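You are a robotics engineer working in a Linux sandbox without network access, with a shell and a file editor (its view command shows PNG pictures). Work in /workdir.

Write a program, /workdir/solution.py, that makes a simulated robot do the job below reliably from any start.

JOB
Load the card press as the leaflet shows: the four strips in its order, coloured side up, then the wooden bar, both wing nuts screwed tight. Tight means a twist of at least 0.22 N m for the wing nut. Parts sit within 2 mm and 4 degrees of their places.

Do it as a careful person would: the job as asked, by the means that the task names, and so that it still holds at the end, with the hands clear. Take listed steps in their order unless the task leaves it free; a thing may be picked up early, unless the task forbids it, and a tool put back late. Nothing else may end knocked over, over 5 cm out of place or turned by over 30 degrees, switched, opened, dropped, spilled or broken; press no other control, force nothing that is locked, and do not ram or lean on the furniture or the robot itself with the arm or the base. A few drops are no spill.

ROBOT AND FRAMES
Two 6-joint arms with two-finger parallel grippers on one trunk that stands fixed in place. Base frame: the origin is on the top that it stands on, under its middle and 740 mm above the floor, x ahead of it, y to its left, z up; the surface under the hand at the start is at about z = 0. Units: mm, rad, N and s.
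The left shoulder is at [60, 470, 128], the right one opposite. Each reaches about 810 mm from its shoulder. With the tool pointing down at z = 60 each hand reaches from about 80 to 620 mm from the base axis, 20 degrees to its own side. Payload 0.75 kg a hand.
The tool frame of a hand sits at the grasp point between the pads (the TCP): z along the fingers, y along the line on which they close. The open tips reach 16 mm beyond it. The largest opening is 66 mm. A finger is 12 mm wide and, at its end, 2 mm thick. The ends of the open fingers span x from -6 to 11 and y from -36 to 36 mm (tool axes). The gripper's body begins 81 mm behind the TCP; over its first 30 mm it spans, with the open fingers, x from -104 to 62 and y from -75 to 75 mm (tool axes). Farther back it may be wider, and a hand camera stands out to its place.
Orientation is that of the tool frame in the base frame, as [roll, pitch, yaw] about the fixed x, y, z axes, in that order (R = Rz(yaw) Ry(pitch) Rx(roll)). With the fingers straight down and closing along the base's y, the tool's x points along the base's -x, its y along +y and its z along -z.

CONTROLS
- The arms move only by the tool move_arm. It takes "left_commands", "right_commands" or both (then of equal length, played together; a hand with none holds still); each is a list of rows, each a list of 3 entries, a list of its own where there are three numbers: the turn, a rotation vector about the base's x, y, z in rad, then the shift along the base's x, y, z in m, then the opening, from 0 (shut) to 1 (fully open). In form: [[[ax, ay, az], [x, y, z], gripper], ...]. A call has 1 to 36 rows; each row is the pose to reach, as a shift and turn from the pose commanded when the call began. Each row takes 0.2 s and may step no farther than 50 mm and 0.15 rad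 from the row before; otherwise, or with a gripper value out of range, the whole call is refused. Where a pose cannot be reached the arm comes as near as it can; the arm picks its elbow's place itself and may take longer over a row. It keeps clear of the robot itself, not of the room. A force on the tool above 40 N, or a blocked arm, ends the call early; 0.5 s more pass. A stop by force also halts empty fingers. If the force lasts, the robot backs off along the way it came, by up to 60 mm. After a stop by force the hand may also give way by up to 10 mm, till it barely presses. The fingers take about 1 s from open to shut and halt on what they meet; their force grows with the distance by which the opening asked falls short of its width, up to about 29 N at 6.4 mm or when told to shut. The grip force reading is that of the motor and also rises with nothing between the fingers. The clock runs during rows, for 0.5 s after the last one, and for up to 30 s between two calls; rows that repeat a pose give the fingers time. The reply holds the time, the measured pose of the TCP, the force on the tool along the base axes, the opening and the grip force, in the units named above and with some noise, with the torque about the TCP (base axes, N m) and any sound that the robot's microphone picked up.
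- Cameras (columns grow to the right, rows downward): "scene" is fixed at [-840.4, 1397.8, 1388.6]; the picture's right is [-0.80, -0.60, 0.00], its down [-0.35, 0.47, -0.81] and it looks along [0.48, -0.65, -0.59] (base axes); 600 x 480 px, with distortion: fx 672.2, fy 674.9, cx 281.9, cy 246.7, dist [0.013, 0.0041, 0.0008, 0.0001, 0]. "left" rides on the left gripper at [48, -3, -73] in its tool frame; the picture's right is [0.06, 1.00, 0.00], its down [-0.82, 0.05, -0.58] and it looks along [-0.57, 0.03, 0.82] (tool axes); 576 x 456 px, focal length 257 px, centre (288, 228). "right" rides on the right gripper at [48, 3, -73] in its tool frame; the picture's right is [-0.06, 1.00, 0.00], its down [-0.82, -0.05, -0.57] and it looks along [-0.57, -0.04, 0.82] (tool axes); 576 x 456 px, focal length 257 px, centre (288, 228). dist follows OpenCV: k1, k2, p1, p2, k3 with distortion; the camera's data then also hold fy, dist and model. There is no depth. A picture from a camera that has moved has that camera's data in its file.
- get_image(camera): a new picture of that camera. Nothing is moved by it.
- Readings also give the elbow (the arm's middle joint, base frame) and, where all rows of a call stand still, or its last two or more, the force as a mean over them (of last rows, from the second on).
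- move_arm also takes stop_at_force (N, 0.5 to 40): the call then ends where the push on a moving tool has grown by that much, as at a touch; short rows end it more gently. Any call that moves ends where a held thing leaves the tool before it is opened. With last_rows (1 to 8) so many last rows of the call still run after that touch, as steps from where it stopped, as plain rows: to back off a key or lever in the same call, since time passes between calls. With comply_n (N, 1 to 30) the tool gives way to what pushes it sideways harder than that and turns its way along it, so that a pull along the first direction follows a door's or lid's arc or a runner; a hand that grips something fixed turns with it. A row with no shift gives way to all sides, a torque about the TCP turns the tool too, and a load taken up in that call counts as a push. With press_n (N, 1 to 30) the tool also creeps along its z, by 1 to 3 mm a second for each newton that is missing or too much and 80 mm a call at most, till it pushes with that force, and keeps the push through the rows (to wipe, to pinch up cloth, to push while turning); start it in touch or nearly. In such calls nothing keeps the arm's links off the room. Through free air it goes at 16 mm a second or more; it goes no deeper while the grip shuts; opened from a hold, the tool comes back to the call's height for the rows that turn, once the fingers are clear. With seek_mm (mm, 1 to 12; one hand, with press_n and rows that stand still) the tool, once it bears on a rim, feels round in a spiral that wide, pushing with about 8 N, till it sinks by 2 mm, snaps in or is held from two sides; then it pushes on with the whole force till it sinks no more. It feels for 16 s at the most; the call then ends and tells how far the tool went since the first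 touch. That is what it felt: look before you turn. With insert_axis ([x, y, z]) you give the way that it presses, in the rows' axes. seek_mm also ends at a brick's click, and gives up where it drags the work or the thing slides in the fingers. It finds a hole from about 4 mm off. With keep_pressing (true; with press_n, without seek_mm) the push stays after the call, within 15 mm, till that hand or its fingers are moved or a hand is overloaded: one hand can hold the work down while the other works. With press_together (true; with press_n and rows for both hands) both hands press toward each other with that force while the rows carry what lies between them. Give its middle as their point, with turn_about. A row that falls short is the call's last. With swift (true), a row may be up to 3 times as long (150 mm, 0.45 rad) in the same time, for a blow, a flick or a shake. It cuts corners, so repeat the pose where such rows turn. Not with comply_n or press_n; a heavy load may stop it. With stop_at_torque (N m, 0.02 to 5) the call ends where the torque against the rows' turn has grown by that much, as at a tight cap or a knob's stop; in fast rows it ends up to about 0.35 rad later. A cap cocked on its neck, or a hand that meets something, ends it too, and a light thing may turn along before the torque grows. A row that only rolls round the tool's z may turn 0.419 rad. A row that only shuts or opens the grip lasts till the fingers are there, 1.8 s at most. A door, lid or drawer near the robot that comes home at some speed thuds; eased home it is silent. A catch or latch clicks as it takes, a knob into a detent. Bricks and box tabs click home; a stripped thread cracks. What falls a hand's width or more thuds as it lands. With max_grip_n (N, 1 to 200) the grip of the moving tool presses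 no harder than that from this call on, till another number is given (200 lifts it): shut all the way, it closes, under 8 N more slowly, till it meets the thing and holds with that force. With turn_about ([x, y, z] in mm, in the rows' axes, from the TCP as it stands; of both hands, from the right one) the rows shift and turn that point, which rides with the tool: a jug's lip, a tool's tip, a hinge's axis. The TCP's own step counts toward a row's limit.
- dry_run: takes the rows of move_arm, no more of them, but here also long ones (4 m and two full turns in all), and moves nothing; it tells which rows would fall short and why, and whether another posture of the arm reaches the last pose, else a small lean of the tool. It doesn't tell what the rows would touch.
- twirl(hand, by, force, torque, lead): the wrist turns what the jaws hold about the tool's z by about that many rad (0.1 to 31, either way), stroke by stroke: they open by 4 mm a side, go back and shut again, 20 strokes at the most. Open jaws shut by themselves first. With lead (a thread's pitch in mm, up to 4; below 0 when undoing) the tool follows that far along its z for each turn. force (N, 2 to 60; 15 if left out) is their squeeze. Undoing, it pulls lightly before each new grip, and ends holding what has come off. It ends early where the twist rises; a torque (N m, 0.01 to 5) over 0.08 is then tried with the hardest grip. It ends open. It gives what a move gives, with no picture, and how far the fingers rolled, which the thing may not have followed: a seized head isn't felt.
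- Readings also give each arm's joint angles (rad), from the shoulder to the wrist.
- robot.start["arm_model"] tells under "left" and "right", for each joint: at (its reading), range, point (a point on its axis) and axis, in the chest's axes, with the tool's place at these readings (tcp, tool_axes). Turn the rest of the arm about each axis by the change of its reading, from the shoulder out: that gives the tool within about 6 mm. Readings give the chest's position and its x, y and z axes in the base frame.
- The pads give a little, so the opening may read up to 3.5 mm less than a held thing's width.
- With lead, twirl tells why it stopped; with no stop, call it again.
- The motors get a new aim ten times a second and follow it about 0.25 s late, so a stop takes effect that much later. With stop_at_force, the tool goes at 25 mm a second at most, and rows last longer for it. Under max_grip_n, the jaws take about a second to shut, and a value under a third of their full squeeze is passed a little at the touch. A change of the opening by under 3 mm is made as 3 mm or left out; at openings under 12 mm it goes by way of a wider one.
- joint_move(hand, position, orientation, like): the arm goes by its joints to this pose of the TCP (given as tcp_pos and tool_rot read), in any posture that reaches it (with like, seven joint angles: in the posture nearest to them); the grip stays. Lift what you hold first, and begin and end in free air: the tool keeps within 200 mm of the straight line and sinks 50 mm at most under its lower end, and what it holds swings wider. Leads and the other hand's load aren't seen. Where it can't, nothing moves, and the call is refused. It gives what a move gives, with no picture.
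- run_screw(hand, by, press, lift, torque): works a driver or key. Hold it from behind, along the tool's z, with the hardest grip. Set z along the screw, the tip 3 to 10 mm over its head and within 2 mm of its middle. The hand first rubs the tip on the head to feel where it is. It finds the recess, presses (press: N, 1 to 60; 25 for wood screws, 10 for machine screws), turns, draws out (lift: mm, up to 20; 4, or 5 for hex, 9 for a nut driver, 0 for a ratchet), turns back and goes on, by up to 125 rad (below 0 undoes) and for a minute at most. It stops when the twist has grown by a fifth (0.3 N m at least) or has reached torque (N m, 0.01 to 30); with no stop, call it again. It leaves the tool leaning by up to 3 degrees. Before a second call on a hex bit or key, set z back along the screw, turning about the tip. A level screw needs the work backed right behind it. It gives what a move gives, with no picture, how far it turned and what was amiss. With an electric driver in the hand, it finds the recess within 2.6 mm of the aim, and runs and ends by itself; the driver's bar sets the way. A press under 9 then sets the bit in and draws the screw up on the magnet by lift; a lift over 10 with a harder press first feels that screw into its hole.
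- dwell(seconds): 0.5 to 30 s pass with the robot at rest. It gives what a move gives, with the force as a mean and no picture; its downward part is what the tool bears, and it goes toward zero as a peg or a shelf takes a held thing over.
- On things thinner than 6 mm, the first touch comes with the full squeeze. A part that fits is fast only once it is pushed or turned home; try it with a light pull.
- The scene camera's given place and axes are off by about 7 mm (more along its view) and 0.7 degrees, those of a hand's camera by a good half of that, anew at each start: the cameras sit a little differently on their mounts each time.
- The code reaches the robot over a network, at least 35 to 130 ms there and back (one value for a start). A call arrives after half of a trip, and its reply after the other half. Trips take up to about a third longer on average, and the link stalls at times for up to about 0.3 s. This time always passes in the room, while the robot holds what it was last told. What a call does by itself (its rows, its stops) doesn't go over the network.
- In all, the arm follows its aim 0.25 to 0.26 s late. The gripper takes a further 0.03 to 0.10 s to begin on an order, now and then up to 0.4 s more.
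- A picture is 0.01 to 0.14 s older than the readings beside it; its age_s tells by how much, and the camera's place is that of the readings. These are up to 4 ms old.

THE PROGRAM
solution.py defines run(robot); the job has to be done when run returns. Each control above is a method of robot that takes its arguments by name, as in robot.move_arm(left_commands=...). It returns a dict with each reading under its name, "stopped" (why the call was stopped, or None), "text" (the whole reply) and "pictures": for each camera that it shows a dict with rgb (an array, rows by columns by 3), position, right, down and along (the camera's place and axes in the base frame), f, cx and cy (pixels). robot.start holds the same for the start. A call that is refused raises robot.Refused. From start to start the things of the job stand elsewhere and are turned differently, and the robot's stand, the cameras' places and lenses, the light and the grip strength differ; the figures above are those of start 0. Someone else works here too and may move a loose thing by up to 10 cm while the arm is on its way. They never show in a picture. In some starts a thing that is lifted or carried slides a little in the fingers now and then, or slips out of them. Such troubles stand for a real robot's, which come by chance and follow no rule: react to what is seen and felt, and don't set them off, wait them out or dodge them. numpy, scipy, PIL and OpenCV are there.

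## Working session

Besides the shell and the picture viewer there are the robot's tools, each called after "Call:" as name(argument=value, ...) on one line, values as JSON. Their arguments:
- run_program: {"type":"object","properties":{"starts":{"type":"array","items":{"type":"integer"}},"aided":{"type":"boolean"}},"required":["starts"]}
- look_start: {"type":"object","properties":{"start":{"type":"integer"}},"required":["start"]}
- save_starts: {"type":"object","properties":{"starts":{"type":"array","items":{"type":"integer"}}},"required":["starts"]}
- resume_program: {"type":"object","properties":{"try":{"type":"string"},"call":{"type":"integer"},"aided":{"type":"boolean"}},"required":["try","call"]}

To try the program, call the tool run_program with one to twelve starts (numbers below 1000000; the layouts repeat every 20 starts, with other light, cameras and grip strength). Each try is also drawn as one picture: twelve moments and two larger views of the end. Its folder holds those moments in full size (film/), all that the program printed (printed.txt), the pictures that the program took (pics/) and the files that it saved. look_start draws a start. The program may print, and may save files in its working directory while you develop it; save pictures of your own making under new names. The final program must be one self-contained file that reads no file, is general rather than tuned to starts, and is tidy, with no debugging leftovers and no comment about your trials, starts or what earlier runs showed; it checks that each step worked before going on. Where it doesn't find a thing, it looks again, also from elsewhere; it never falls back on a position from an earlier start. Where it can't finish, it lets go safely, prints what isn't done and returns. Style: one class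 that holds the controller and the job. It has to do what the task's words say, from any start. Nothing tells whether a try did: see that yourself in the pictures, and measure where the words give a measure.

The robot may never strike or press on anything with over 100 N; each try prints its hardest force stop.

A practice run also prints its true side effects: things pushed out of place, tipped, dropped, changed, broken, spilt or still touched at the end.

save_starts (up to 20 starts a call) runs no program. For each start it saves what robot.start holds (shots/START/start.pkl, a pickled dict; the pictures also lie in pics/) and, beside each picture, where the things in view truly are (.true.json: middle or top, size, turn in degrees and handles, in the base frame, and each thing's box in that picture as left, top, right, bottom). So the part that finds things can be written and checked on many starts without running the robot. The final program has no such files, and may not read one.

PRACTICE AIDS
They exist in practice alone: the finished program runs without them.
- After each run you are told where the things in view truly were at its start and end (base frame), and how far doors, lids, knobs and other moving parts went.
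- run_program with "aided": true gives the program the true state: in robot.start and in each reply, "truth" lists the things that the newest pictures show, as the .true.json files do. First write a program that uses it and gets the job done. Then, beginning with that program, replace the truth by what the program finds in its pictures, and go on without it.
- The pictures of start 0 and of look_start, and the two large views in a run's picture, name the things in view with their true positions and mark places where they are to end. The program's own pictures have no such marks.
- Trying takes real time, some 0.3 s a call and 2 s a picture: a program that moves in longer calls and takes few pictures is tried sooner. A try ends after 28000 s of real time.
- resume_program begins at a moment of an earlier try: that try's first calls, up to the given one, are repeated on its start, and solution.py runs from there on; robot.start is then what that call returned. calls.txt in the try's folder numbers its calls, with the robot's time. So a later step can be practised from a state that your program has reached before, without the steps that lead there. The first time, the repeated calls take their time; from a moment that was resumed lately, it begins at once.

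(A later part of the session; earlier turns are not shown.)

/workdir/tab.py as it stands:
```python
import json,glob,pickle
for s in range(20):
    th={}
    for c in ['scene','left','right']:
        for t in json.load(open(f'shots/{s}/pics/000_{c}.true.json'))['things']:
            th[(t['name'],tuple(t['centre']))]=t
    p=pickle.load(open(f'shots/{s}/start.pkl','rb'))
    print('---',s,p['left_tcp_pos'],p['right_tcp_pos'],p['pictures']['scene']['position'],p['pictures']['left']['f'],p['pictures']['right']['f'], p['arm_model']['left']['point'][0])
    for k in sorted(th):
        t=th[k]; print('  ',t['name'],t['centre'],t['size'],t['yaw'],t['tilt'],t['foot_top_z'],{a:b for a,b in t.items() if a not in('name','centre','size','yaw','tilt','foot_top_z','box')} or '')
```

```bash
cd /workdir; cat src/b_grid.py src/c_press.py src/d_edges.py src/e_slab.py; cat viz.py; cat tab.py; python tab.py
```

```text
# ---------------------------------------------------------------- pictures

def project(view, points):
    local = (np.asarray(points, float) - view.pose[:3, 3]) @ view.pose[:3, :3]
    return view.focal * local[..., :2] / np.maximum(local[..., 2:], 1e-3) + view.centre


def sight(view, pixels):
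    """Rays through pixels, in the camera's axes."""
    flat = (np.asarray(pixels, float) - view.centre) / view.focal
    return np.concatenate([flat, np.ones_like(flat[..., :1])], -1)


def on_level(view, pixels, height):
    rays = sight(view, pixels) @ view.pose[:3, :3].T
    reach = (height - view.pose[2, 3]) / np.minimum(rays[..., 2:], -1e-3)
    return view.pose[:3, 3] + rays * reach


def sample(image, pixels):
    """The image's values at an array of pixel places (zero outside)."""
    shape = pixels.shape[:-1]
    flat = np.clip(pixels.reshape(-1, 2), -9, 9999).astype(np.float32)
    flat = np.concatenate([flat, np.zeros((-len(flat) % 256, 2), np.float32)]).reshape(-1, 256, 2)
    values = cv2.remap(image, flat, None, cv2.INTER_LINEAR)
    return values.reshape(-1, *image.shape[2:])[:int(np.prod(shape))].reshape(shape + image.shape[2:])


def grid_marks(view):
    """Points on thin light lines over a grey ground: their pixels and directions."""
    grey = cv2.GaussianBlur(np.log(view.rgb.astype(np.float32).mean(2) + 12), (0, 0), 0.9)
    gx, gy = (cv2.Sobel(grey, -1, *order, scale=1 / 8) for order in ((1, 0), (0, 1)))
    gxx, gxy, gyy = (cv2.Sobel(grey, -1, *order, scale=1 / 4) for order in ((2, 0), (1, 1), (0, 2)))
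    crest = np.maximum(-(gxx + gyy), 0)
    cos2, sin2, size = (cv2.GaussianBlur(part * crest, (0, 0), 1.5)
                        for part in ((gxx - gyy) / 2, gxy, np.hypot((gxx - gyy) / 2, gxy)))
    angle = np.arctan2(sin2, cos2) / 2
    nx, ny = -np.sin(angle), np.cos(angle)
    bend = -(gxx * nx * nx + 2 * gxy * nx * ny + gyy * ny * ny)
    aside = (gx * nx + gy * ny) / np.maximum(bend, 1e-9)
    soft = cv2.GaussianBlur(view.rgb, (0, 0), 2).astype(np.float32)
    ground = ((soft[..., 0] - soft[..., 2] < 0.22 * soft.mean(2)) & (soft.mean(2) > 45)
              & (np.ptp(soft, axis=2) < 0.45 * soft.max(2)))
    found = ((np.abs(aside) * np.maximum(np.abs(nx), np.abs(ny)) <= 0.5) & (bend > 0.005)
             & (cv2.erode(ground.astype(np.uint8), np.ones((5, 5))) > 0)
             & (np.hypot(cos2, sin2) > 0.6 * size)
             & (cv2.GaussianBlur(np.hypot(gx, gy), (0, 0), 1.5) < 0.02 + bend))
    found[:3] = found[-3:] = found[:, :3] = found[:, -3:] = False
    _, labels, stats, _ = cv2.connectedComponentsWithStats(found.astype(np.uint8))
    found &= stats[labels, cv2.CC_STAT_AREA] >= 6
    rows, columns = np.nonzero(found)
    return (np.c_[columns + (aside * nx)[found], rows + (aside * ny)[found]],
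            np.c_[ny[found], -nx[found]])


def grid_family(rays, directions, rotation):
    """For each mark, the axis that is constant along its line: 0 for x, 1 for y."""
    along = np.c_[directions, np.zeros(len(rays))] @ rotation.T
    along -= rays * along[:, 2:] / np.minimum(rays[:, 2:], -1e-3)
    return (np.abs(along[:, 0]) > np.abs(along[:, 1])).astype(int)


def rough_on_grid(view, pixels, directions):
    """The camera's pose from the grid alone, up to whole cells."""
    rotation, place = view.pose[:3, :3], view.pose[:3, 3]
    local = sight(view, pixels)
    steep = unit(local @ rotation.T)[:, 2] < -0.4
    pixels, directions, local = pixels[steep], directions[steep], local[steep]
    drawn = np.zeros(view.rgb.shape[:2], np.uint8)
    drawn[tuple(np.round(pixels[:, ::-1]).astype(int).T)] = 255
    lines = cv2.HoughLinesP(drawn, 1, np.pi / 360, 22, minLineLength=35, maxLineGap=8)
    if lines is None:
        return view.pose
    lines = lines.reshape(-1, 2, 2).astype(float)
    normals = unit(np.cross(sight(view, lines[:, 0]), sight(view, lines[:, 1])))
    lengths = np.linalg.norm(lines[:, 0] - lines[:, 1], axis=1)
    for width in (0.1, 0.1, 0.06, 0.04, 0.03, 0.02, 0.015, 0.015):
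        turned = normals @ rotation.T
        axes = np.eye(3)[np.abs(turned[:, :2]).argmin(1)]
        miss, slope = (turned * axes).sum(1), np.cross(turned, axes)
        weights = (lengths / 50) ** 2 / (1 + (miss / width) ** 2) ** 2
        rotation = turn(-np.linalg.solve(slope.T @ (slope * weights[:, None]) + 0.05 * np.eye(3),
                                         slope.T @ (weights * miss))) @ rotation
    rays = local @ rotation.T
    family = grid_family(rays, directions, rotation)
    across = rays[np.arange(len(rays)), family] / -rays[:, 2]
    heights = place[2] - BOARD_TOP + np.arange(-20, 20, 0.5)
    waves = np.array([np.exp(2j * np.pi / GRID * heights[:, None] * across[family == axis]).sum(1)
                      for axis in (0, 1)])
    best = np.abs(waves).sum(0).argmax()
    spot = GRID / 2 - np.angle(waves[:, best]) * GRID / (2 * np.pi)
    spot += np.round((place[:2] - spot) / GRID) * GRID
    return frame(rotation, np.r_[spot, heights[best] + BOARD_TOP])


def fit_on_grid(view, pixels, directions, start, doubt):
    """Refines a camera pose on the grid's lines.

    Returns the pose, what the picture alone tells of it (an inverse covariance), and
    whether the lines agree with it."""
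    local, each = sight(view, pixels), np.arange(len(pixels))
    pose, prior = start, np.linalg.inv(doubt)
    for step in range(14):
        rotation, place = pose[:3, :3], pose[:3, 3]
        rays = local @ rotation.T
        family = grid_family(rays, directions, rotation)
        spots = place + rays * (BOARD_TOP - place[2]) / np.minimum(rays[:, 2:], -1e-3)
        spots[each, family] = np.floor(spots[each, family] / GRID) * GRID + GRID / 2
        lines = np.eye(3)[1 - family]
        normals = np.cross(lines, spots - place)
        seen = normals @ rotation
        scale = view.focal / np.hypot(seen[:, 0], seen[:, 1])
        miss = (seen * local).sum(1) * scale
        slope = np.c_[np.cross(rays, normals), np.cross(lines, rays)] * scale[:, None]
        gap = GRID * np.abs(slope[each, 3 + family])
        usable = ((rays[:, 2] < -0.25) & (gap > 5) & on_board(spots, -8)
                  & (np.abs((seen[:, :2] * directions).sum(1)) * scale < 0.2 * view.focal)
                  & ((np.abs(spots[:, 0]) > 52) | (np.abs(spots[:, 1]) > 127)))
        width = np.sqrt(((slope @ doubt) * slope).sum(1) * 0.4 ** step + 0.3 ** 2)
        weights = 0.1 * usable * (width < 0.3 * gap) / (1 + (miss / (2 * width)) ** 2) ** 2 / width ** 2
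        told = slope.T @ (slope * weights[:, None])
        pose = nudged(pose, -np.linalg.solve(told + prior,
                                             slope.T @ (weights * miss) + prior @ offset(start, pose)))
    good = usable & (np.abs(miss) < 0.6)
    agrees = good.sum() > 0.7 * usable.sum() and np.bincount(family[good], minlength=2).min() > 60
    return pose, told, agrees


def on_board(points, margin=0.0):
    x, y = points[..., 0], points[..., 1]
    return ((x > BOARD_X[0] - margin) & (x < BOARD_X[1] + margin)
            & (y > BOARD_Y[0] - margin) & (y < BOARD_Y[1] + margin))


def warmth(rgb):
    """High on wood, low on the grey board and on steel."""
    colour = rgb.astype(np.float32) + 8
    return (colour[..., 0] - colour[..., 2]) / colour.sum(-1)


def press_cell(view):
    """Where the press's middle lies in the frame of a view that is right up to whole cells."""
    sides = [(side, end) for side in (-1, 1) for end in (-1, 1)]
    pairs = [([side * 20, end * y, BLOCK_TOP], [side * 33, end * y, 16])
             for side, end in sides for y in (10, 30, 50, 70)]
    pairs += [([side * 10, end * 103, BLOCK_TOP], [side * 10, end * 120, BLOCK_TOP]) for side, end in sides]
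    pairs += [([side * 45, end * y, 18], [side * 60, end * y, 18]) for side, end in sides for y in (98, 110)]
    pairs += [([side * x, end * 120, 18], [side * x, end * 133, 18]) for side, end in sides for x in (31, 43)]
    cells = np.array([(x, y, 0) for x in range(100, 560, 20) for y in range(-300, 320, 20)])
    pixels = project(view, cells[:, None, None] + np.array(pairs))
    values = sample(cv2.GaussianBlur(warmth(view.rgb), (0, 0), 1), pixels)
    inside = ((pixels > 1) & (pixels < 2 * view.centre - 1)).all((2, 3))
    scores = (np.clip((values[..., 0] - values[..., 1]) / 0.1, -1, 1) * inside).mean(1)
    second, best = np.argsort(scores)[-2:]
    return cells[best] if scores[best] > max(0.5, scores[second] + 0.08) else None


def finger_mask(view):
    """Non-zero where the hand's own fingers are in the picture."""
    mask = np.zeros(view.rgb.shape[:2], np.uint8)
    for side in (-1, 1):
        corners = (FINGER + [0, view.opening / 2, 0]) * [1, side, 1]
        pixels = np.round(project(view, carry(view.tool, corners))).astype(np.int32)
        cv2.fillConvexPoly(mask, cv2.convexHull(pixels), 1)
    return cv2.dilate(mask, np.ones((7, 7), np.uint8))


def slab_outline(size, holes=True):
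    """Points on the rim of a slab's top face and of its holes, with their ways out of the face."""
    width, length, thickness = size / 2
    points, outward = [], []
    for side in (-1, 1):
        for y in np.linspace(3 - length, length - 3, 60):
            points.append([side * width, y, thickness])
            outward.append(side * X)
        for x in np.linspace(3 - width, width - 3, 20):
            points.append([x, side * length, thickness])
            outward.append(side * Y)
    for side in (-1, 1):
        for angle in np.linspace(0, 2 * np.pi, 24 * holes, endpoint=False):
            way = np.array([np.cos(angle), np.sin(angle), 0])
            points.append(side * STUD_Y * Y + thickness * Z + HOLE_RADIUS * way)
            outward.append(-way)
    return np.array(points), np.array(outward)


def edge_misses(view, pose, outline, reach):
    """How far, in pixels, the picture's edges lie outside an outline; the slope of that
    with the outline's pose; and which points were in sight and which found an edge."""
    points, outward = carry(pose, outline[0]), outline[1] @ pose[:3, :3].T
    pixels = project(view, points)
    tangents = unit(project(view, points + 0.1 * np.cross(pose[:3, 2], outward)) - pixels)
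    normals = tangents[:, ::-1] * [1, -1]
    normals *= np.sign(((project(view, points + 0.1 * outward) - pixels) * normals).sum(1))[:, None]
    steps = np.arange(-reach - 2.5, reach + 2.6, 0.5)
    track = pixels[:, None] + steps[:, None] * normals[:, None]
    in_sight = (((track > 1) & (track < 2 * view.centre - 1)).all((1, 2))
                & ~sample(view.fingers, track).any(1))
    colours = np.mean([sample(view.tones, track + aside * tangents[:, None]) for aside in (-1, 0, 1)], 0)
    change = np.linalg.norm(colours[:, 4:] - colours[:, :-4], axis=2)
    foreign = np.linalg.norm(colours[:, :-6] - colours[:, :3].mean(1, keepdims=True), axis=2)
    below, peak, above = change[:, :-2], change[:, 1:-1], change[:, 2:]
    places = steps[3:-3] + 0.25 * (above - below) / np.maximum(2 * peak - above - below, 1e-6)
    scores = ((peak >= below) & (peak > above) & (peak > 0.07)) * np.minimum(peak, 0.3) * np.exp(
        -0.5 * (steps[3:-3] / reach) ** 2 - np.maximum(foreign - 0.35 * peak, 0) / 0.15)
    best = scores.argmax(1)
    each = np.arange(len(best))
    pull = np.stack([((project(view, points + 0.1 * axis) - pixels) * normals).sum(1) / 0.1
                     for axis in np.eye(3)], 1)
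    slope = np.c_[np.cross(points - pose[:3, 3], pull), pull]
    found = in_sight & (scores[each, best] > 0.01)
    return np.where(found, places[each, best], 0), slope, in_sight, found


def fit_outline(views, outline, start, doubt, reaches=(9, 9, 6, 4, 3, 2, 2)):
    """The pose at which an outline meets the pictures' edges; and for each picture and
    point, whether it is in sight and whether it lies on an edge."""
    pose, prior = start, np.linalg.inv(doubt)
    for reach in reaches:
        miss, slope, in_sight, found = map(np.concatenate, zip(
            *[edge_misses(view, pose, outline, reach) for view in views]))
        step = np.zeros(6)
        for width in (reach / 2, reach / 3, reach / 4):
            weights = found / (1 + ((miss - slope @ step) / width) ** 2) ** 2 / (1 + width ** 2)
            step = np.linalg.solve(slope.T @ (slope * weights[:, None]) + prior,
                                   slope.T @ (weights * miss) - prior @ offset(start, pose))
        pose = nudged(pose, step)
    met = found & (np.abs(miss - slope @ step) < 1)
    return pose, in_sight.reshape(len(views), -1), met.reshape(len(views), -1)


def plan_view(view, image, height, step):
    """The image as it lies on a level, a row for each x; which of it is in sight; its corner."""
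    corner = np.round(view.pose[:3, 3] + [0, 0, height - view.pose[2, 3]]) - [360, 360, 0]
    lattice = np.mgrid[0:720:step, 0:720:step, 0:1].reshape(3, -1).T + corner
    side = int(np.sqrt(len(lattice)))
    pixels = project(view, lattice).reshape(side, side, 2)
    steep = unit(lattice - view.pose[:3, 3])[:, 2].reshape(side, side) < -0.45
    clear = cv2.erode(1 - view.fingers, np.ones((3, 3), np.uint8), borderValue=0)
    return sample(image, pixels), steep & (sample(clear, pixels) > 0), corner


def board_colour(view):
    """The colour of the board in this picture, which stands for the light."""
    spots = np.mgrid[-160:125:10, -340:345:10, 8:9].reshape(3, -1).T
    spots = spots[unit(spots - view.pose[:3, 3])[:, 2] < -0.3]
    pixels = project(view, spots)
    colours = sample(view.rgb, pixels).astype(float)
    grey = (np.ptp(colours, axis=1) < 0.3 * colours.max(1)) & (sample(view.fingers, pixels) == 0)
    return np.percentile(colours[grey], 55, axis=0) if grey.sum() > 20 else np.array([115.0, 118, 128])


def likeness(colours, ground, name):
    """From 0 to 1: how well colours pass for a named one, given the board's colour."""
    red, green, blue = np.moveaxis((colours + 5.0) / (ground + 5.0), -1, 0)
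    level = (red + green + blue) / 3
    reddish, yellowish = (red - green) / level, (green - blue) / level
    hue = np.hypot(reddish, yellowish)
    margins = {
        "red": [(reddish - yellowish - 0.45) / 0.3],
        "blue": [(-reddish - yellowish - 0.45) / 0.3],
        "white": [(level - 1.1) / 0.3, (0.4 - hue) / 0.15],
        "black": [(0.85 - level) / 0.25, (0.5 - hue) / 0.2],
        "wood": [(yellowish - 0.15) / 0.15, (reddish - 0.1) / 0.15, (0.75 - reddish + yellowish) / 0.2],
    }[name]
    return np.clip(np.min(margins, axis=0), 0, 1)


def face_likeness(view, pose, part):
    """How much of a slab's top face shows the part's colour."""
    face = np.mgrid[-15:16:10, -65:66:10, 0:1].reshape(3, -1).T + Z * part.size[2] / 2
    pixels = project(view, carry(pose, face))
    seen = ((pixels > 0) & (pixels < 2 * view.centre)).all(1) & (sample(view.fingers, pixels) == 0)
    if seen.sum() < 10:
        return 0.0
    return likeness(sample(view.rgb, pixels[seen]), board_colour(view), part.colour).mean()


def slab_guesses(view, part, height, step=2):
    """Level poses at which the part's colour fills its outline and edges run along it."""
< truncated lines 282-403 >
...0, 42.0, 18.0] -173.0 4 [0.0, 32.0] 
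   press board [319.0, 95.0, 9.0] [700.0, 300.0, 18.0] -90.0 0 [0.0, 18.0] 
   wing nut [226.0, -167.0, 16.0] [41.0, 16.0, 20.0] -165.0 90 [8.0, 24.0] 
   wing nut [257.0, -244.0, 16.0] [41.0, 16.0, 20.0] 19.0 90 [8.0, 24.0] 
--- 3 [331.8, 120.2, 223.0] [314.8, -160.1, 277.8] [-440.5  965.9 1338.8] 256.9 256.9 [60.0, 470.0, -48.0]
   card press [339.0, -5.0, 43.0] [230.0, 80.0, 69.0] -90.0 0 [8.0, 77.0] 
   card strip [324.0, -245.0, 20.0] [190.0, 50.0, 3.0] -90.0 0 [18.0, 21.0] 
   card strip [324.0, 235.0, 20.0] [190.0, 50.0, 3.0] -90.0 0 [18.0, 21.0] 
   card strip [414.0, -245.0, 20.0] [190.0, 50.0, 3.0] -90.0 0 [18.0, 21.0] 
   card strip [414.0, 235.0, 20.0] [190.0, 50.0, 3.0] -90.0 0 [18.0, 21.0] 
   leaflet [589.0, -5.0, 133.0] [420.0, 193.0, 265.0] -90.0 0 [0.0, 265.0] 
   press bar [171.0, 221.0, 17.0] [200.0, 42.0, 18.0] 161.0 0 [8.0, 26.0] 
   press board [319.0, -5.0, 9.0] [700.0, 300.0, 18.0] -90.0 0 [0.0, 18.0] 
   wing nut [159.0, -280.0, 9.0] [41.0, 16.0, 20.0] -151.0 110 [-7.0, 25.0] 
   wing nut [186.0, -166.0, 16.0] [41.0, 16.0, 20.0] 160.0 90 [8.0, 24.0] 
--- 4 [317.2, 156.4, 249.5] [270.2, -99.6, 269.9] [-164.2  916.5 1010.5] 256.9 256.9 [60.0, 470.0, -48.0]
   card press [389.0, 45.0, 43.0] [230.0, 80.0, 69.0] -90.0 0 [8.0, 77.0] 
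   card strip [374.0, -195.0, 20.0] [190.0, 50.0, 3.0] -90.0 0 [18.0, 21.0] 
   card strip [374.0, 285.0, 20.0] [190.0, 50.0, 3.0] -90.0 0 [18.0, 21.0] 
   card strip [464.0, -195.0, 20.0] [190.0, 50.0, 3.0] -90.0 0 [18.0, 21.0] 
   card strip [464.0, 285.0, 20.0] [190.0, 50.0, 3.0] -90.0 0 [18.0, 21.0] 
   leaflet [641.0, 157.0, 133.0] [420.0, 193.0, 265.0] -91.0 0 [0.0, 265.0] 
   press bar [268.0, 252.0, 17.0] [200.0, 42.0, 18.0] 69.0 0 [8.0, 26.0] 
   press board [369.0, 45.0, 9.0] [700.0, 300.0, 18.0] -90.0 0 [0.0, 18.0] 
   wing nut [131.0, -275.0, 8.0] [41.0, 16.0, 20.0] 98.0 90 [0.0, 16.0] 
   wing nut [280.0, -40.0, 16.0] [41.0, 16.0, 20.0] 160.0 90 [8.0, 24.0] 
--- 5 [320.2, 150.6, 257.5] [314.8, -158.6, 223.9] [-705.9  882.4 1315.1] 256.9 256.9 [60.0, 470.0, -48.0]
   card press [339.0, -5.0, 43.0] [230.0, 80.0, 69.0] -90.0 0 [8.0, 77.0] 
   card strip [324.0, -245.0, 20.0] [190.0, 50.0, 3.0] -90.0 0 [18.0, 21.0] 
   card strip [324.0, 235.0, 20.0] [190.0, 50.0, 3.0] -90.0 0 [18.0, 21.0] 
   card strip [414.0, -245.0, 20.0] [190.0, 50.0, 3.0] -90.0 0 [18.0, 21.0] 
   card strip [414.0, 235.0, 20.0] [190.0, 50.0, 3.0] -90.0 0 [18.0, 21.0] 
   leaflet [595.0, 5.0, 133.0] [420.0, 193.0, 265.0] -90.0 0 [0.0, 265.0] 
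   press bar [197.0, 255.0, 17.0] [200.0, 42.0, 18.0] -80.0 0 [8.0, 26.0] 
   press board [319.0, -5.0, 9.0] [700.0, 300.0, 18.0] -90.0 0 [0.0, 18.0] 
   wing nut [80.0, -279.0, 8.0] [41.0, 16.0, 20.0] 130.0 90 [0.0, 16.0] 
   wing nut [211.0, -8.0, 16.0] [41.0, 16.0, 20.0] -87.0 90 [8.0, 24.0] 
--- 6 [327.1, 132.9, 261.3] [322.3, -142.7, 247.9] [-518.6  966.4 1343.8] 256.9 256.9 [60.0, 470.0, -48.0]
   card press [239.0, -5.0, 43.0] [230.0, 80.0, 69.0] -90.0 0 [8.0, 77.0] 
   card strip [224.0, -245.0, 20.0] [190.0, 50.0, 3.0] -90.0 0 [18.0, 21.0] 
   card strip [224.0, 235.0, 20.0] [190.0, 50.0, 3.0] -90.0 0 [18.0, 21.0] 
   card strip [314.0, -245.0, 20.0] [190.0, 50.0, 3.0] -90.0 0 [18.0, 21.0] 
   card strip [314.0, 235.0, 20.0] [190.0, 50.0, 3.0] -90.0 0 [18.0, 21.0] 
   leaflet [499.0, 16.0, 133.0] [420.0, 193.0, 265.0] -90.0 0 [0.0, 265.0] 
   press bar [73.0, 239.0, 17.0] [200.0, 42.0, 18.0] -49.0 0 [8.0, 26.0] 
   press board [219.0, -5.0, 9.0] [700.0, 300.0, 18.0] -90.0 0 [0.0, 18.0] 
   wing nut [122.0, -249.0, 16.0] [41.0, 16.0, 20.0] -16.0 90 [8.0, 24.0] 
   wing nut [163.0, -318.0, 16.0] [41.0, 16.0, 20.0] -61.0 90 [8.0, 24.0] 
--- 7 [327.7, 130.4, 249.2] [318.1, -151.2, 223.6] [-123.9 -299.3 1370.6] 256.9 256.9 [60.0, 470.0, -48.0]
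   card press [339.0, -5.0, 43.0] [230.0, 80.0, 69.0] -90.0 0 [8.0, 77.0] 
   card strip [324.0, -245.0, 20.0] [190.0, 50.0, 3.0] -90.0 0 [18.0, 21.0] 
   card strip [324.0, 235.0, 20.0] [190.0, 50.0, 3.0] -90.0 0 [18.0, 21.0] 
   card strip [414.0, -245.0, 20.0] [190.0, 50.0, 3.0] -90.0 0 [18.0, 21.0] 
   card strip [414.0, 235.0, 20.0] [190.0, 50.0, 3.0] -90.0 0 [18.0, 21.0] 
   leaflet [595.0, -29.0, 133.0] [420.0, 193.0, 265.0] -89.0 0 [0.0, 265.0] 
   press bar [200.0, 235.0, 17.0] [200.0, 42.0, 18.0] -56.0 0 [8.0, 26.0] 
   press board [319.0, -5.0, 9.0] [700.0, 300.0, 18.0] -90.0 0 [0.0, 18.0] 
   wing nut [99.0, -285.0, 8.0] [41.0, 16.0, 20.0] 35.0 90 [0.0, 16.0] 
   wing nut [211.0, -173.0, 16.0] [41.0, 16.0, 20.0] 36.0 90 [8.0, 24.0] 
--- 8 [345.0, 72.7, 222.6] [312.0, -163.8, 224.2] [-137.6  582.6  808.7] 256.9 256.9 [60.0, 470.0, -48.0]
   card press [239.0, -5.0, 43.0] [230.0, 80.0, 69.0] -90.0 0 [8.0, 77.0] 
   card strip [224.0, -245.0, 20.0] [190.0, 50.0, 3.0] -90.0 0 [18.0, 21.0] 
   card strip [224.0, 235.0, 20.0] [190.0, 50.0, 3.0] -90.0 0 [18.0, 21.0] 
   card strip [314.0, -245.0, 20.0] [190.0, 50.0, 3.0] -90.0 0 [18.0, 21.0] 
   card strip [314.0, 235.0, 20.0] [190.0, 50.0, 3.0] -90.0 0 [18.0, 21.0] 
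   leaflet [493.0, 14.0, 133.0] [420.0, 193.0, 265.0] -88.0 0 [0.0, 265.0] 
   press bar [57.0, 215.0, 16.0] [200.0, 42.0, 18.0] -152.0 4 [0.0, 32.0] 
   press board [219.0, -5.0, 9.0] [700.0, 300.0, 18.0] -90.0 0 [0.0, 18.0] 
   wing nut [61.0, -307.0, 10.0] [41.0, 16.0, 20.0] -45.0 122 [-6.0, 27.0] 
   wing nut [72.0, -219.0, 16.0] [41.0, 16.0, 20.0] -13.0 90 [8.0, 24.0] 
--- 9 [340.6, 91.7, 253.0] [312.0, -163.8, 246.2] [-496.7  713.5  904.1] 256.9 256.9 [60.0, 470.0, -48.0]
   card press [339.0, -5.0, 43.0] [230.0, 80.0, 69.0] -90.0 0 [8.0, 77.0] 
   card strip [324.0, -245.0, 20.0] [190.0, 50.0, 3.0] -90.0 0 [18.0, 21.0] 
   card strip [324.0, 235.0, 20.0] [190.0, 50.0, 3.0] -90.0 0 [18.0, 21.0] 
   card strip [414.0, -245.0, 20.0] [190.0, 50.0, 3.0] -90.0 0 [18.0, 21.0] 
   card strip [414.0, 235.0, 20.0] [190.0, 50.0, 3.0] -90.0 0 [18.0, 21.0] 
   leaflet [589.0, -5.0, 133.0] [420.0, 193.0, 265.0] -90.0 0 [0.0, 265.0] 
   press bar [151.0, 253.0, 16.0] [200.0, 42.0, 18.0] 179.0 4 [0.0, 32.0] 
   press board [319.0, -5.0, 9.0] [700.0, 300.0, 18.0] -90.0 0 [0.0, 18.0] 
   wing nut [203.0, -345.0, 16.0] [41.0, 16.0, 20.0] -150.0 90 [8.0, 24.0] 
   wing nut [217.0, -255.0, 16.0] [41.0, 16.0, 20.0] -173.0 90 [8.0, 24.0] 
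--- 10 [334.8, 110.2, 223.0] [358.2, -213.1, 224.3] [-349.8  538.1 1157. ] 256.9 256.9 [60.0, 470.0, -48.0]
   card press [239.0, -5.0, 43.0] [230.0, 80.0, 69.0] -90.0 0 [8.0, 77.0] 
   card strip [224.0, -245.0, 20.0] [190.0, 50.0, 3.0] -90.0 0 [18.0, 21.0] 
   card strip [224.0, 235.0, 20.0] [190.0, 50.0, 3.0] -90.0 0 [18.0, 21.0] 
   card strip [314.0, -245.0, 20.0] [190.0, 50.0, 3.0] -90.0 0 [18.0, 21.0] 
   card strip [314.0, 235.0, 20.0] [190.0, 50.0, 3.0] -90.0 0 [18.0, 21.0] 
   leaflet [491.0, -2.0, 133.0] [420.0, 193.0, 265.0] -91.0 0 [0.0, 265.0] 
   press bar [119.0, 253.0, 17.0] [200.0, 42.0, 18.0] -79.0 0 [8.0, 26.0] 
   press board [219.0, -5.0, 9.0] [700.0, 300.0, 18.0] -90.0 0 [0.0, 18.0] 
   wing nut [81.0, 122.0, 16.0] [41.0, 16.0, 20.0] -2.0 90 [8.0, 24.0] 
   wing nut [156.0, -368.0, 8.0] [41.0, 16.0, 20.0] -166.0 90 [-6.0, 21.0] 
--- 11 [324.2, 138.7, 223.6] [338.1, -94.7, 223.1] [ 47.1 555.  917.2] 256.9 256.9 [60.0, 470.0, -48.0]
   card press [389.0, 45.0, 43.0] [230.0, 80.0, 69.0] -90.0 0 [8.0, 77.0] 
   card strip [374.0, -195.0, 20.0] [190.0, 50.0, 3.0] -90.0 0 [18.0, 21.0] 
   card strip [374.0, 285.0, 20.0] [190.0, 50.0, 3.0] -90.0 0 [18.0, 21.0] 
   card strip [464.0, -195.0, 20.0] [190.0, 50.0, 3.0] -90.0 0 [18.0, 21.0] 
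   card strip [464.0, 285.0, 20.0] [190.0, 50.0, 3.0] -90.0 0 [18.0, 21.0] 
   leaflet [641.0, 55.0, 133.0] [420.0, 193.0, 265.0] -88.0 0 [0.0, 265.0] 
   press bar [235.0, 309.0, 17.0] [200.0, 42.0, 18.0] -74.0 0 [8.0, 26.0] 
   press board [369.0, 45.0, 9.0] [700.0, 300.0, 18.0] -90.0 0 [0.0, 18.0] 
   wing nut [206.0, -327.0, 8.0] [41.0, 16.0, 20.0] -170.0 90 [0.0, 16.0] 
   wing nut [248.0, -189.0, 16.0] [41.0, 16.0, 20.0] 144.0 90 [8.0, 24.0] 
--- 12 [328.2, 131.0, 266.6] [312.8, -162.6, 224.0] [-513.9  772.3  825.8] 256.9 256.9 [60.0, 470.0, -48.0]
   card press [339.0, -5.0, 43.0] [230.0, 80.0, 69.0] -90.0 0 [8.0, 77.0] 
   card strip [324.0, -245.0, 20.0] [190.0, 50.0, 3.0] -90.0 0 [18.0, 21.0] 
   card strip [324.0, 235.0, 20.0] [190.0, 50.0, 3.0] -90.0 0 [18.0, 21.0] 
   card strip [414.0, -245.0, 20.0] [190.0, 50.0, 3.0] -90.0 0 [18.0, 21.0] 
   card strip [414.0, 235.0, 20.0] [190.0, 50.0, 3.0] -90.0 0 [18.0, 21.0] 
   leaflet [589.0, -17.0, 133.0] [420.0, 193.0, 265.0] -91.0 0 [0.0, 265.0] 
   press bar [158.0, 207.0, 16.0] [200.0, 42.0, 18.0] 29.0 4 [0.0, 32.0] 
   press board [319.0, -5.0, 9.0] [700.0, 300.0, 18.0] -90.0 0 [0.0, 18.0] 
   wing nut [196.0, -138.0, 16.0] [41.0, 16.0, 20.0] -71.0 90 [8.0, 24.0] 
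   wing nut [249.0, -331.0, 16.0] [41.0, 16.0, 20.0] 150.0 90 [8.0, 24.0] 
--- 13 [352.9, 224.0, 245.2] [344.4, -70.0, 222.7] [-341.6 -579.3  427.1] 256.9 256.9 [60.0, 470.0, -48.0]
   card press [339.0, 95.0, 43.0] [230.0, 80.0, 69.0] -90.0 0 [8.0, 77.0] 
   card strip [324.0, -145.0, 20.0] [190.0, 50.0, 3.0] -90.0 0 [18.0, 21.0] 
   card strip [324.0, 335.0, 20.0] [190.0, 50.0, 3.0] -90.0 0 [18.0, 21.0] 
   card strip [414.0, -145.0, 20.0] [190.0, 50.0, 3.0] -90.0 0 [18.0, 21.0] 
   card strip [414.0, 335.0, 20.0] [190.0, 50.0, 3.0] -90.0 0 [18.0, 21.0] 
   leaflet [591.0, 101.0, 133.0] [420.0, 193.0, 265.0] -88.0 0 [0.0, 265.0] 
   press bar [142.0, 278.0, 15.0] [200.0, 42.0, 18.0] 8.0 4 [0.0, 31.0] 
   press board [319.0, 95.0, 9.0] [700.0, 300.0, 18.0] -90.0 0 [0.0, 18.0] 
   wing nut [180.0, -80.0, 16.0] [41.0, 16.0, 20.0] 151.0 90 [8.0, 24.0] 
   wing nut [195.0, -251.0, 16.0] [41.0, 16.0, 20.0] 62.0 90 [8.0, 24.0] 
--- 14 [321.2, 147.8, 223.8] [275.4, -83.1, 258.1] [-311.   579.3  607.1] 256.9 256.9 [60.0, 470.0, -48.0]
   card press [339.0, 45.0, 43.0] [230.0, 80.0, 69.0] -90.0 0 [8.0, 77.0] 
   card strip [324.0, -195.0, 20.0] [190.0, 50.0, 3.0] -90.0 0 [18.0, 21.0] 
   card strip [324.0, 285.0, 20.0] [190.0, 50.0, 3.0] -90.0 0 [18.0, 21.0] 
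   card strip [414.0, -195.0, 20.0] [190.0, 50.0, 3.0] -90.0 0 [18.0, 21.0] 
   card strip [414.0, 285.0, 20.0] [190.0, 50.0, 3.0] -90.0 0 [18.0, 21.0] 
   leaflet [584.0, 22.0, 133.0] [420.0, 193.0, 265.0] -90.0 0 [0.0, 265.0] 
   press bar [200.0, 289.0, 17.0] [200.0, 42.0, 18.0] -66.0 0 [8.0, 26.0] 
   press board [319.0, 45.0, 9.0] [700.0, 300.0, 18.0] -90.0 0 [0.0, 18.0] 
   wing nut [180.0, -112.0, 16.0] [41.0, 16.0, 20.0] 122.0 90 [8.0, 24.0] 
   wing nut [233.0, -330.0, 8.0] [41.0, 16.0, 20.0] 139.0 90 [0.0, 16.0] 
--- 15 [324.7, 137.5, 223.8] [364.5, -203.3, 224.1] [-177.7  420.6  910. ] 256.9 256.9 [60.0, 470.0, -48.0]
   card press [239.0, -5.0, 43.0] [230.0, 80.0, 69.0] -90.0 0 [8.0, 77.0] 
   card strip [224.0, -245.0, 20.0] [190.0, 50.0, 3.0] -90.0 0 [18.0, 21.0] 
   card strip [224.0, 235.0, 20.0] [190.0, 50.0, 3.0] -90.0 0 [18.0, 21.0] 
   card strip [314.0, -245.0, 20.0] [190.0, 50.0, 3.0] -90.0 0 [18.0, 21.0] 
   card strip [314.0, 235.0, 20.0] [190.0, 50.0, 3.0] -90.0 0 [18.0, 21.0] 
   leaflet [489.0, -5.0, 133.0] [420.0, 193.0, 265.0] -90.0 0 [0.0, 265.0] 
   press bar [139.0, 235.0, 17.0] [200.0, 42.0, 18.0] -90.0 0 [8.0, 26.0] 
   press board [219.0, -5.0, 9.0] [700.0, 300.0, 18.0] -90.0 0 [0.0, 18.0] 
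   wing nut [92.0, -276.0, 16.0] [41.0, 16.0, 20.0] -3.0 90 [8.0, 24.0] 
   wing nut [143.0, -5.0, 16.0] [41.0, 16.0, 20.0] -79.0 90 [8.0, 24.0] 
--- 16 [339.1, 96.0, 222.9] [317.3, -155.3, 267.5] [-119.8  597.2  801.9] 256.9 256.9 [60.0, 470.0, -48.0]
   card press [239.0, -5.0, 43.0] [230.0, 80.0, 69.0] -90.0 0 [8.0, 77.0] 
   card strip [224.0, -245.0, 20.0] [190.0, 50.0, 3.0] -90.0 0 [18.0, 21.0] 
   card strip [224.0, 235.0, 20.0] [190.0, 50.0, 3.0] -90.0 0 [18.0, 21.0] 
   card strip [314.0, -245.0, 20.0] [190.0, 50.0, 3.0] -90.0 0 [18.0, 21.0] 
   card strip [314.0, 235.0, 20.0] [190.0, 50.0, 3.0] -90.0 0 [18.0, 21.0] 
   leaflet [487.0, -6.0, 133.0] [420.0, 193.0, 265.0] -88.0 0 [0.0, 265.0] 
   press bar [71.0, 252.0, 17.0] [200.0, 42.0, 18.0] -34.0 0 [8.0, 26.0] 
   press board [219.0, -5.0, 9.0] [700.0, 300.0, 18.0] -90.0 0 [0.0, 18.0] 
   wing nut [73.0, -316.0, 16.0] [41.0, 16.0, 20.0] 0.0 90 [8.0, 24.0] 
   wing nut [110.0, -202.0, 16.0] [41.0, 16.0, 20.0] -44.0 90 [8.0, 24.0] 
--- 17 [437.1, 363.5, 224.6] [285.6, -28.7, 243.2] [ -42.   820.7 1146.2] 256.9 256.9 [60.0, 470.0, -48.0]
   card press [339.0, 95.0, 43.0] [230.0, 80.0, 69.0] -90.0 0 [8.0, 77.0] 
   card strip [324.0, -145.0, 20.0] [190.0, 50.0, 3.0] -90.0 0 [18.0, 21.0] 
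   card strip [324.0, 335.0, 20.0] [190.0, 50.0, 3.0] -90.0 0 [18.0, 21.0] 
   card strip [414.0, -145.0, 20.0] [190.0, 50.0, 3.0] -90.0 0 [18.0, 21.0] 
   card strip [414.0, 335.0, 20.0] [190.0, 50.0, 3.0] -90.0 0 [18.0, 21.0] 
   leaflet [595.0, 96.0, 133.0] [420.0, 193.0, 265.0] -91.0 0 [0.0, 265.0] 
   press bar [140.0, 250.0, 15.0] [200.0, 42.0, 18.0] 180.0 4 [0.0, 30.0] 
   press board [319.0, 95.0, 9.0] [700.0, 300.0, 18.0] -90.0 0 [0.0, 18.0] 
   wing nut [199.0, -163.0, 16.0] [41.0, 16.0, 20.0] -84.0 90 [8.0, 24.0] 
   wing nut [249.0, -250.0, 16.0] [41.0, 16.0, 20.0] 45.0 90 [8.0, 24.0] 
--- 18 [340.3, 91.7, 222.9] [329.1, -125.4, 223.3] [-476.5  867.  1410.4] 256.9 256.9 [60.0, 470.0, -48.0]
   card press [339.0, -5.0, 43.0] [230.0, 80.0, 69.0] -90.0 0 [8.0, 77.0] 
   card strip [324.0, -245.0, 20.0] [190.0, 50.0, 3.0] -90.0 0 [18.0, 21.0] 
   card strip [324.0, 235.0, 20.0] [190.0, 50.0, 3.0] -90.0 0 [18.0, 21.0] 
   card strip [414.0, -245.0, 20.0] [190.0, 50.0, 3.0] -90.0 0 [18.0, 21.0] 
   card strip [414.0, 235.0, 20.0] [190.0, 50.0, 3.0] -90.0 0 [18.0, 21.0] 
   leaflet [591.0, -9.0, 133.0] [420.0, 193.0, 265.0] -92.0 0 [0.0, 265.0] 
   press bar [192.0, 262.0, 17.0] [200.0, 42.0, 18.0] -100.0 0 [8.0, 26.0] 
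   press board [319.0, -5.0, 9.0] [700.0, 300.0, 18.0] -90.0 0 [0.0, 18.0] 
   wing nut [235.0, -8.0, 16.0] [41.0, 16.0, 20.0] 41.0 90 [8.0, 24.0] 
   wing nut [237.0, -316.0, 16.0] [41.0, 16.0, 20.0] -173.0 90 [8.0, 24.0] 
--- 19 [286.6, 20.0, 221.9] [349.6, -334.1, 265.8] [-251.3 -508.6  815.4] 256.9 256.9 [60.0, 470.0, -48.0]
   card press [339.0, -55.0, 43.0] [230.0, 80.0, 69.0] -90.0 0 [8.0, 77.0] 
   card strip [324.0, -295.0, 20.0] [190.0, 50.0, 3.0] -90.0 0 [18.0, 21.0] 
   card strip [324.0, 185.0, 20.0] [190.0, 50.0, 3.0] -90.0 0 [18.0, 21.0] 
   card strip [414.0, -295.0, 20.0] [190.0, 50.0, 3.0] -90.0 0 [18.0, 21.0] 
   card strip [414.0, 185.0, 20.0] [190.0, 50.0, 3.0] -90.0 0 [18.0, 21.0] 
   leaflet [593.0, -66.0, 133.0] [420.0, 193.0, 265.0] -89.0 0 [0.0, 265.0] 
   press bar [141.0, 199.0, 15.0] [200.0, 42.0, 18.0] -23.0 4 [0.0, 31.0] 
   press board [319.0, -55.0, 9.0] [700.0, 300.0, 18.0] -90.0 0 [0.0, 18.0] 
   wing nut [192.0, -386.0, 16.0] [41.0, 16.0, 20.0] -100.0 90 [8.0, 24.0] 
   wing nut [240.0, -49.0, 16.0] [41.0, 16.0, 20.0] 169.0 90 [8.0, 24.0] 
```

```bash
cd /workdir; sed -n 40,110p src/e_slab.py; cat viz.py; ls runs/012_start12 runs/012_start12/pics; cat runs/012_start12/dev.txt; cat runs/012_start12/printed.txt | tail -30
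```

```text
    """How much of a slab's top face shows the part's colour."""
    face = np.mgrid[-15:16:10, -65:66:10, 0:1].reshape(3, -1).T + Z * part.size[2] / 2
    pixels = project(view, carry(pose, face))
    seen = ((pixels > 0) & (pixels < 2 * view.centre)).all(1) & (sample(view.fingers, pixels) == 0)
    if seen.sum() < 10:
        return 0.0
    return likeness(sample(view.rgb, pixels[seen]), board_colour(view), part.colour).mean()


def slab_guesses(view, part, height, step=2):
    """Level poses at which the part's colour fills its outline and edges run along it."""
    smooth = cv2.medianBlur(view.rgb, 5)
    plan, seen, corner = plan_view(view, smooth, height, step)
    tones = cv2.GaussianBlur(np.log(plan.astype(np.float32) + 40), (0, 0), 0.8)
    seen = cv2.erode(seen.astype(np.uint8), np.ones((5, 5), np.uint8)).astype(np.float32)
    colour = likeness(plan, board_colour(view), part.colour).astype(np.float32) * seen
    gradient = [cv2.Sobel(tones, -1, *order, scale=1 / 8) * seen[..., None] for order in ((0, 1), (1, 0))]
    width, length = np.round(part.size[:2] / step / 2).astype(int)
    middle, guesses = (len(plan) - 1) / 2, []
    for yaw in np.radians(np.arange(0, 180, 3.0)):
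        cos, sin = np.cos(yaw), np.sin(yaw)
        across, along = (np.minimum(np.linalg.norm(a * gradient[0] + b * gradient[1], axis=2) / 0.06, 1)
                         for a, b in ((cos, sin), (-sin, cos)))
        spin = cv2.getRotationMatrix2D((middle, middle), -np.degrees(yaw), 1)
        layers = cv2.warpAffine(np.dstack([across - along, colour]).astype(np.float32), spin, plan.shape[:2])
        sides = cv2.blur(layers[..., 0], (2 * length + 1, 1))
        ends = cv2.blur(-layers[..., 0], (1, 2 * width + 1))
        sides = np.roll(sides, width, 0), np.roll(sides, -width, 0)
        scores = (cv2.blur(layers[..., 1], (2 * length + 1, 2 * width + 1))
                  * (np.minimum(*sides) + 0.5 * sum(sides)
                     + 0.4 * (np.roll(ends, length, 1) + np.roll(ends, -length, 1))))
        for _ in range(2):
            _, score, _, spot = cv2.minMaxLoc(scores)
            cv2.circle(scores, spot, 12, 0, -1)
            column, row = cv2.invertAffineTransform(spin) @ [*spot, 1]
            guesses.append((score, yaw, corner + [row * step, column * step, -part.size[2] / 2]))
    kept = []
    for score, yaw, place in sorted(guesses, key=lambda guess: -guess[0]):
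        if score > 0.15 and all(np.linalg.norm(place - other[:3, 3]) > 8 for other in kept):
            kept.append(frame(turn(yaw * Z), place))
    return kept[:8]


def fit_slab(views, part, start, doubt, open_holes=True, least=110):
    """The part's pose near a guess, and how well the last picture bears it out, from 0 to 1.

    With fewer points of the outline in sight than least, the rest count as missed."""
    pose, in_sight, met = fit_outline(views, slab_outline(part.size, open_holes), start, doubt)
    hole_seen = not open_holes or met[-1, -48:].reshape(2, 24).sum(1).max() >= 12
    colour = min(1.0, face_likeness(views[-1], pose, part) / 0.6)
    return pose, hole_seen * colour * met[-1].sum() / max(in_sight[-1].sum(), least)


def spot_slab(views, part):
    """The part's pose, wherever it lies in the pictures, or None."""
    best, best_share = None, 0.6
    for height in (BOARD_TOP + 14, BOARD_TOP + 2, BLOCK_TOP + 10):
        for view in views:
            for guess in slab_guesses(view, part, max(height, part.size[2] + 5)):
                pose, share = fit_slab([view], part, guess, spread(3, 5), least=180)
                bare_press = np.abs(pose[:2, 3]).max() < 25 and pose[2, 3] < BLOCK_TOP
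                if share > best_share and not bare_press:
                    best, best_share = pose, share
        if best_share > 0.8:
            break
    return best

from job import *
import pickle,sys
np.set_printoptions(suppress=True,linewidth=200,precision=2)
def prep(v):
    v.fingers=finger_mask(v); v.tones=np.log(cv2.GaussianBlur(v.rgb.astype(np.float32),(0,0),0.6)+40); return v
def draw(v,pts=(),sc=2,mask=True,crop=None,label=''):
    im=cv2.resize(v.rgb[...,::-1],None,fx=sc,fy=sc,interpolation=cv2.INTER_CUBIC)
    if mask:
        c,_=cv2.findContours(cv2.resize(v.fingers,None,fx=sc,fy=sc,interpolation=0),cv2.RETR_LIST,cv2.CHAIN_APPROX_SIMPLE); cv2.drawContours(im,c,-1,(255,128,0),1)
    for k,P in enumerate(pts):
        for u in (project(v,P).reshape(-1,2)+.5)*sc-.5:
            if abs(u).max()<5000: cv2.circle(im,tuple(int(round(x*16)) for x in u),16,[(0,255,0),(0,255,255),(255,0,255),(255,255,0)][k%4],-1,cv2.LINE_AA,4)
    if crop is not None:
        x,y,w,h=[int(c*sc) for c in crop]; im=cv2.copyMakeBorder(im,2000,2000,2000,2000,0)[2000+np.clip(y,-2000,1900):,2000+np.clip(x,-2000,1900):][:h,:w].copy()
    cv2.putText(im,label or str(getattr(v,'n','')),(4,16),0,0.55,(0,255,0),2)
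    return im
def sheet(name,ims,cols):
    ims=list(ims)
    while len(ims)%cols: ims.append(ims[0]*0)
    cv2.imwrite(name,np.vstack([np.hstack(ims[i:i+cols]) for i in range(0,len(ims),cols)]))
def fmt(T): return str(T[:3,3].round(2))+str(np.degrees(offset(np.eye(4),T)[:3]).round(2))

def nutfmt(T):
    ax=T[:3,2]; up=T[:3,:3].T@Z
    return '%s yaw %.0f tilt %.0f roll %.0f span %.0f'%(carry(T,NUT_MIDDLE).round(1),np.degrees(np.arctan2(ax[1],ax[0])),np.degrees(np.arccos(ax[2])),np.degrees(np.arctan(up[0]/(up[1]+1e-9))),np.degrees(np.arctan2(T[1,0],T[0,0])))
def nutdraw(v,T,sc=4,w=100,label=''):
    c=project(v,carry(T,NUT_MIDDLE)); return draw(v,[nut_silhouette(v,T,nut_solids(),3)[0]],sc,False,(c[0]-w/2,c[1]-w/2,w,w),label)
runs/012_start12:
calls.txt
dev.txt
film
film.png
log.pkl
pics
printed.txt
solution.py
state_207.pkl
state_213.pkl
state_221.pkl
state_230.pkl
views.pkl

runs/012_start12/pics:
234_right.json
234_right.png
236_right.json
236_right.png
243_right.json
243_right.png
248_right.json
248_right.png
250_right.json
250_right.png
252_right.json
252_right.png
254_right.json
254_right.png
257_left.json
257_left.png
262_right.json
262_right.png
263_left.json
263_left.png
265_right.json
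265_right.png
266_left.json
266_left.png
268_right.json
268_right.png
269_left.json
269_left.png
271_right.json
271_right.png
[196] 0.8016754 [-141.9 -135.    16.2] yaw -160 tilt 89 roll -18 span -71
[196] [([197.0, -140.0, 16.0], -70.0, 90, [2.0, 29.0]), ([251.0, -332.0, 16.0], 150.0, 90, [2.0, 29.0])]
[196] 5.21 1 135.0 [ 1.04  0.11  2.19  0.37  0.66 -1.17] [ 0.42  0.31  2.27  0.91  1.17 -1.03]
[196] 5.21 1 120.0 [ 1.04  0.11  2.19  0.37  0.66 -1.17] [ 0.38  0.22  2.43  1.11  1.04 -1.04]
[196] 5.21 1 150.0 [ 1.04  0.11  2.19  0.37  0.66 -1.17] [ 0.48  0.39  2.11  0.75  1.31 -1.05]
[196] 5.22 1 105.0 [ 1.04  0.11  2.19  0.37  0.66 -1.17] [ 0.38  0.13  2.59  1.36  0.91 -1.08]
[196] 5.24 1 90.0 [ 1.04  0.11  2.19  0.37  0.66 -1.17] [ 0.44  0.05  2.74  1.72  0.79 -1.17]
[196] 5.35 1 75.0 [ 1.04  0.11  2.19  0.37  0.66 -1.17] [ 0.61 -0.02  2.86  2.23  0.68 -1.31]
[201]   settle 3 [ 0.5 -0.6  0.9] [-0.1  0.2  0. ]
[206]   settle 4 [-0.2  0.7  0.2] [-0.1 -0.   0.3]
[207] [([197.0, -140.0, 16.0], -70.0, 90, [2.0, 29.0]), ([251.0, -332.0, 16.0], 150.0, 90, [2.0, 29.0])]
[207] mark 
[208] grip miss [-0.3 -0.2 -0. ] [ 0.2  0.1 -0.1] F [0.7 1.7 0.1] open 8.8 22.7 
[209] [([198.0, -143.0, 16.0], -71.0, 88, [2.0, 31.0]), ([251.0, -332.0, 16.0], 150.0, 90, [2.0, 29.0])]
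[211] [([195.0, -146.0, 69.0], -71.0, 87, [55.0, 84.0]), ([251.0, -332.0, 16.0], 150.0, 90, [2.0, 29.0])]
[213] [([226.0, -221.0, 74.0], -136.0, 36, [60.0, 87.0]), ([251.0, -332.0, 16.0], 150.0, 90, [2.0, 29.0])]
[213] mark 
[215] [([226.0, -221.0, 74.0], -136.0, 36, [60.0, 87.0]), ([251.0, -332.0, 16.0], 150.0, 90, [2.0, 29.0])]
[217]   settle 2 [-1.5  0.2 -2.3] [-0.1 -0.1  0.4]
[219] STOPPED stopped in row 2 (right hand): the force on the tool passed its limit at 50 N (the readings are from after the stop); the commanded pose is now the measured one
[219]   settle 2 [ -1.5   0.4 -10.4] [-0.5  0.2  0.3]
[219] down miss [ 1.5 -0.4 10.4] [ 0.5 -0.2 -0.3] F [ 0.2 -1.   6.5] open 8.8 23.0 stopped in row 2 (right hand): the force on the tool passed its limit at 50 N (the readings are from after the stop); the commanded pose is now the measured one
[221] [([225.0, -223.0, 32.0], -136.0, 36, [19.0, 45.0]), ([251.0, -332.0, 16.0], 150.0, 90, [2.0, 29.0])]
[221] mark 
[222] open miss [ 1.4 -0.3 10.4] [ 0.5 -0.2 -0.3] F [-0.3  0.   3. ] open 16.8 0.1 
[224] [([216.0, -214.0, 14.0], -135.0, 120, [2.0, 26.0]), ([251.0, -332.0, 16.0], 150.0, 90, [2.0, 29.0])]
[227] [([216.0, -214.0, 14.0], -135.0, 120, [2.0, 26.0]), ([251.0, -332.0, 16.0], 150.0, 90, [2.0, 29.0])]
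[229] [([216.0, -214.0, 14.0], -135.0, 120, [2.0, 26.0]), ([251.0, -332.0, 16.0], 150.0, 90, [2.0, 29.0])]
[230] mark 
```

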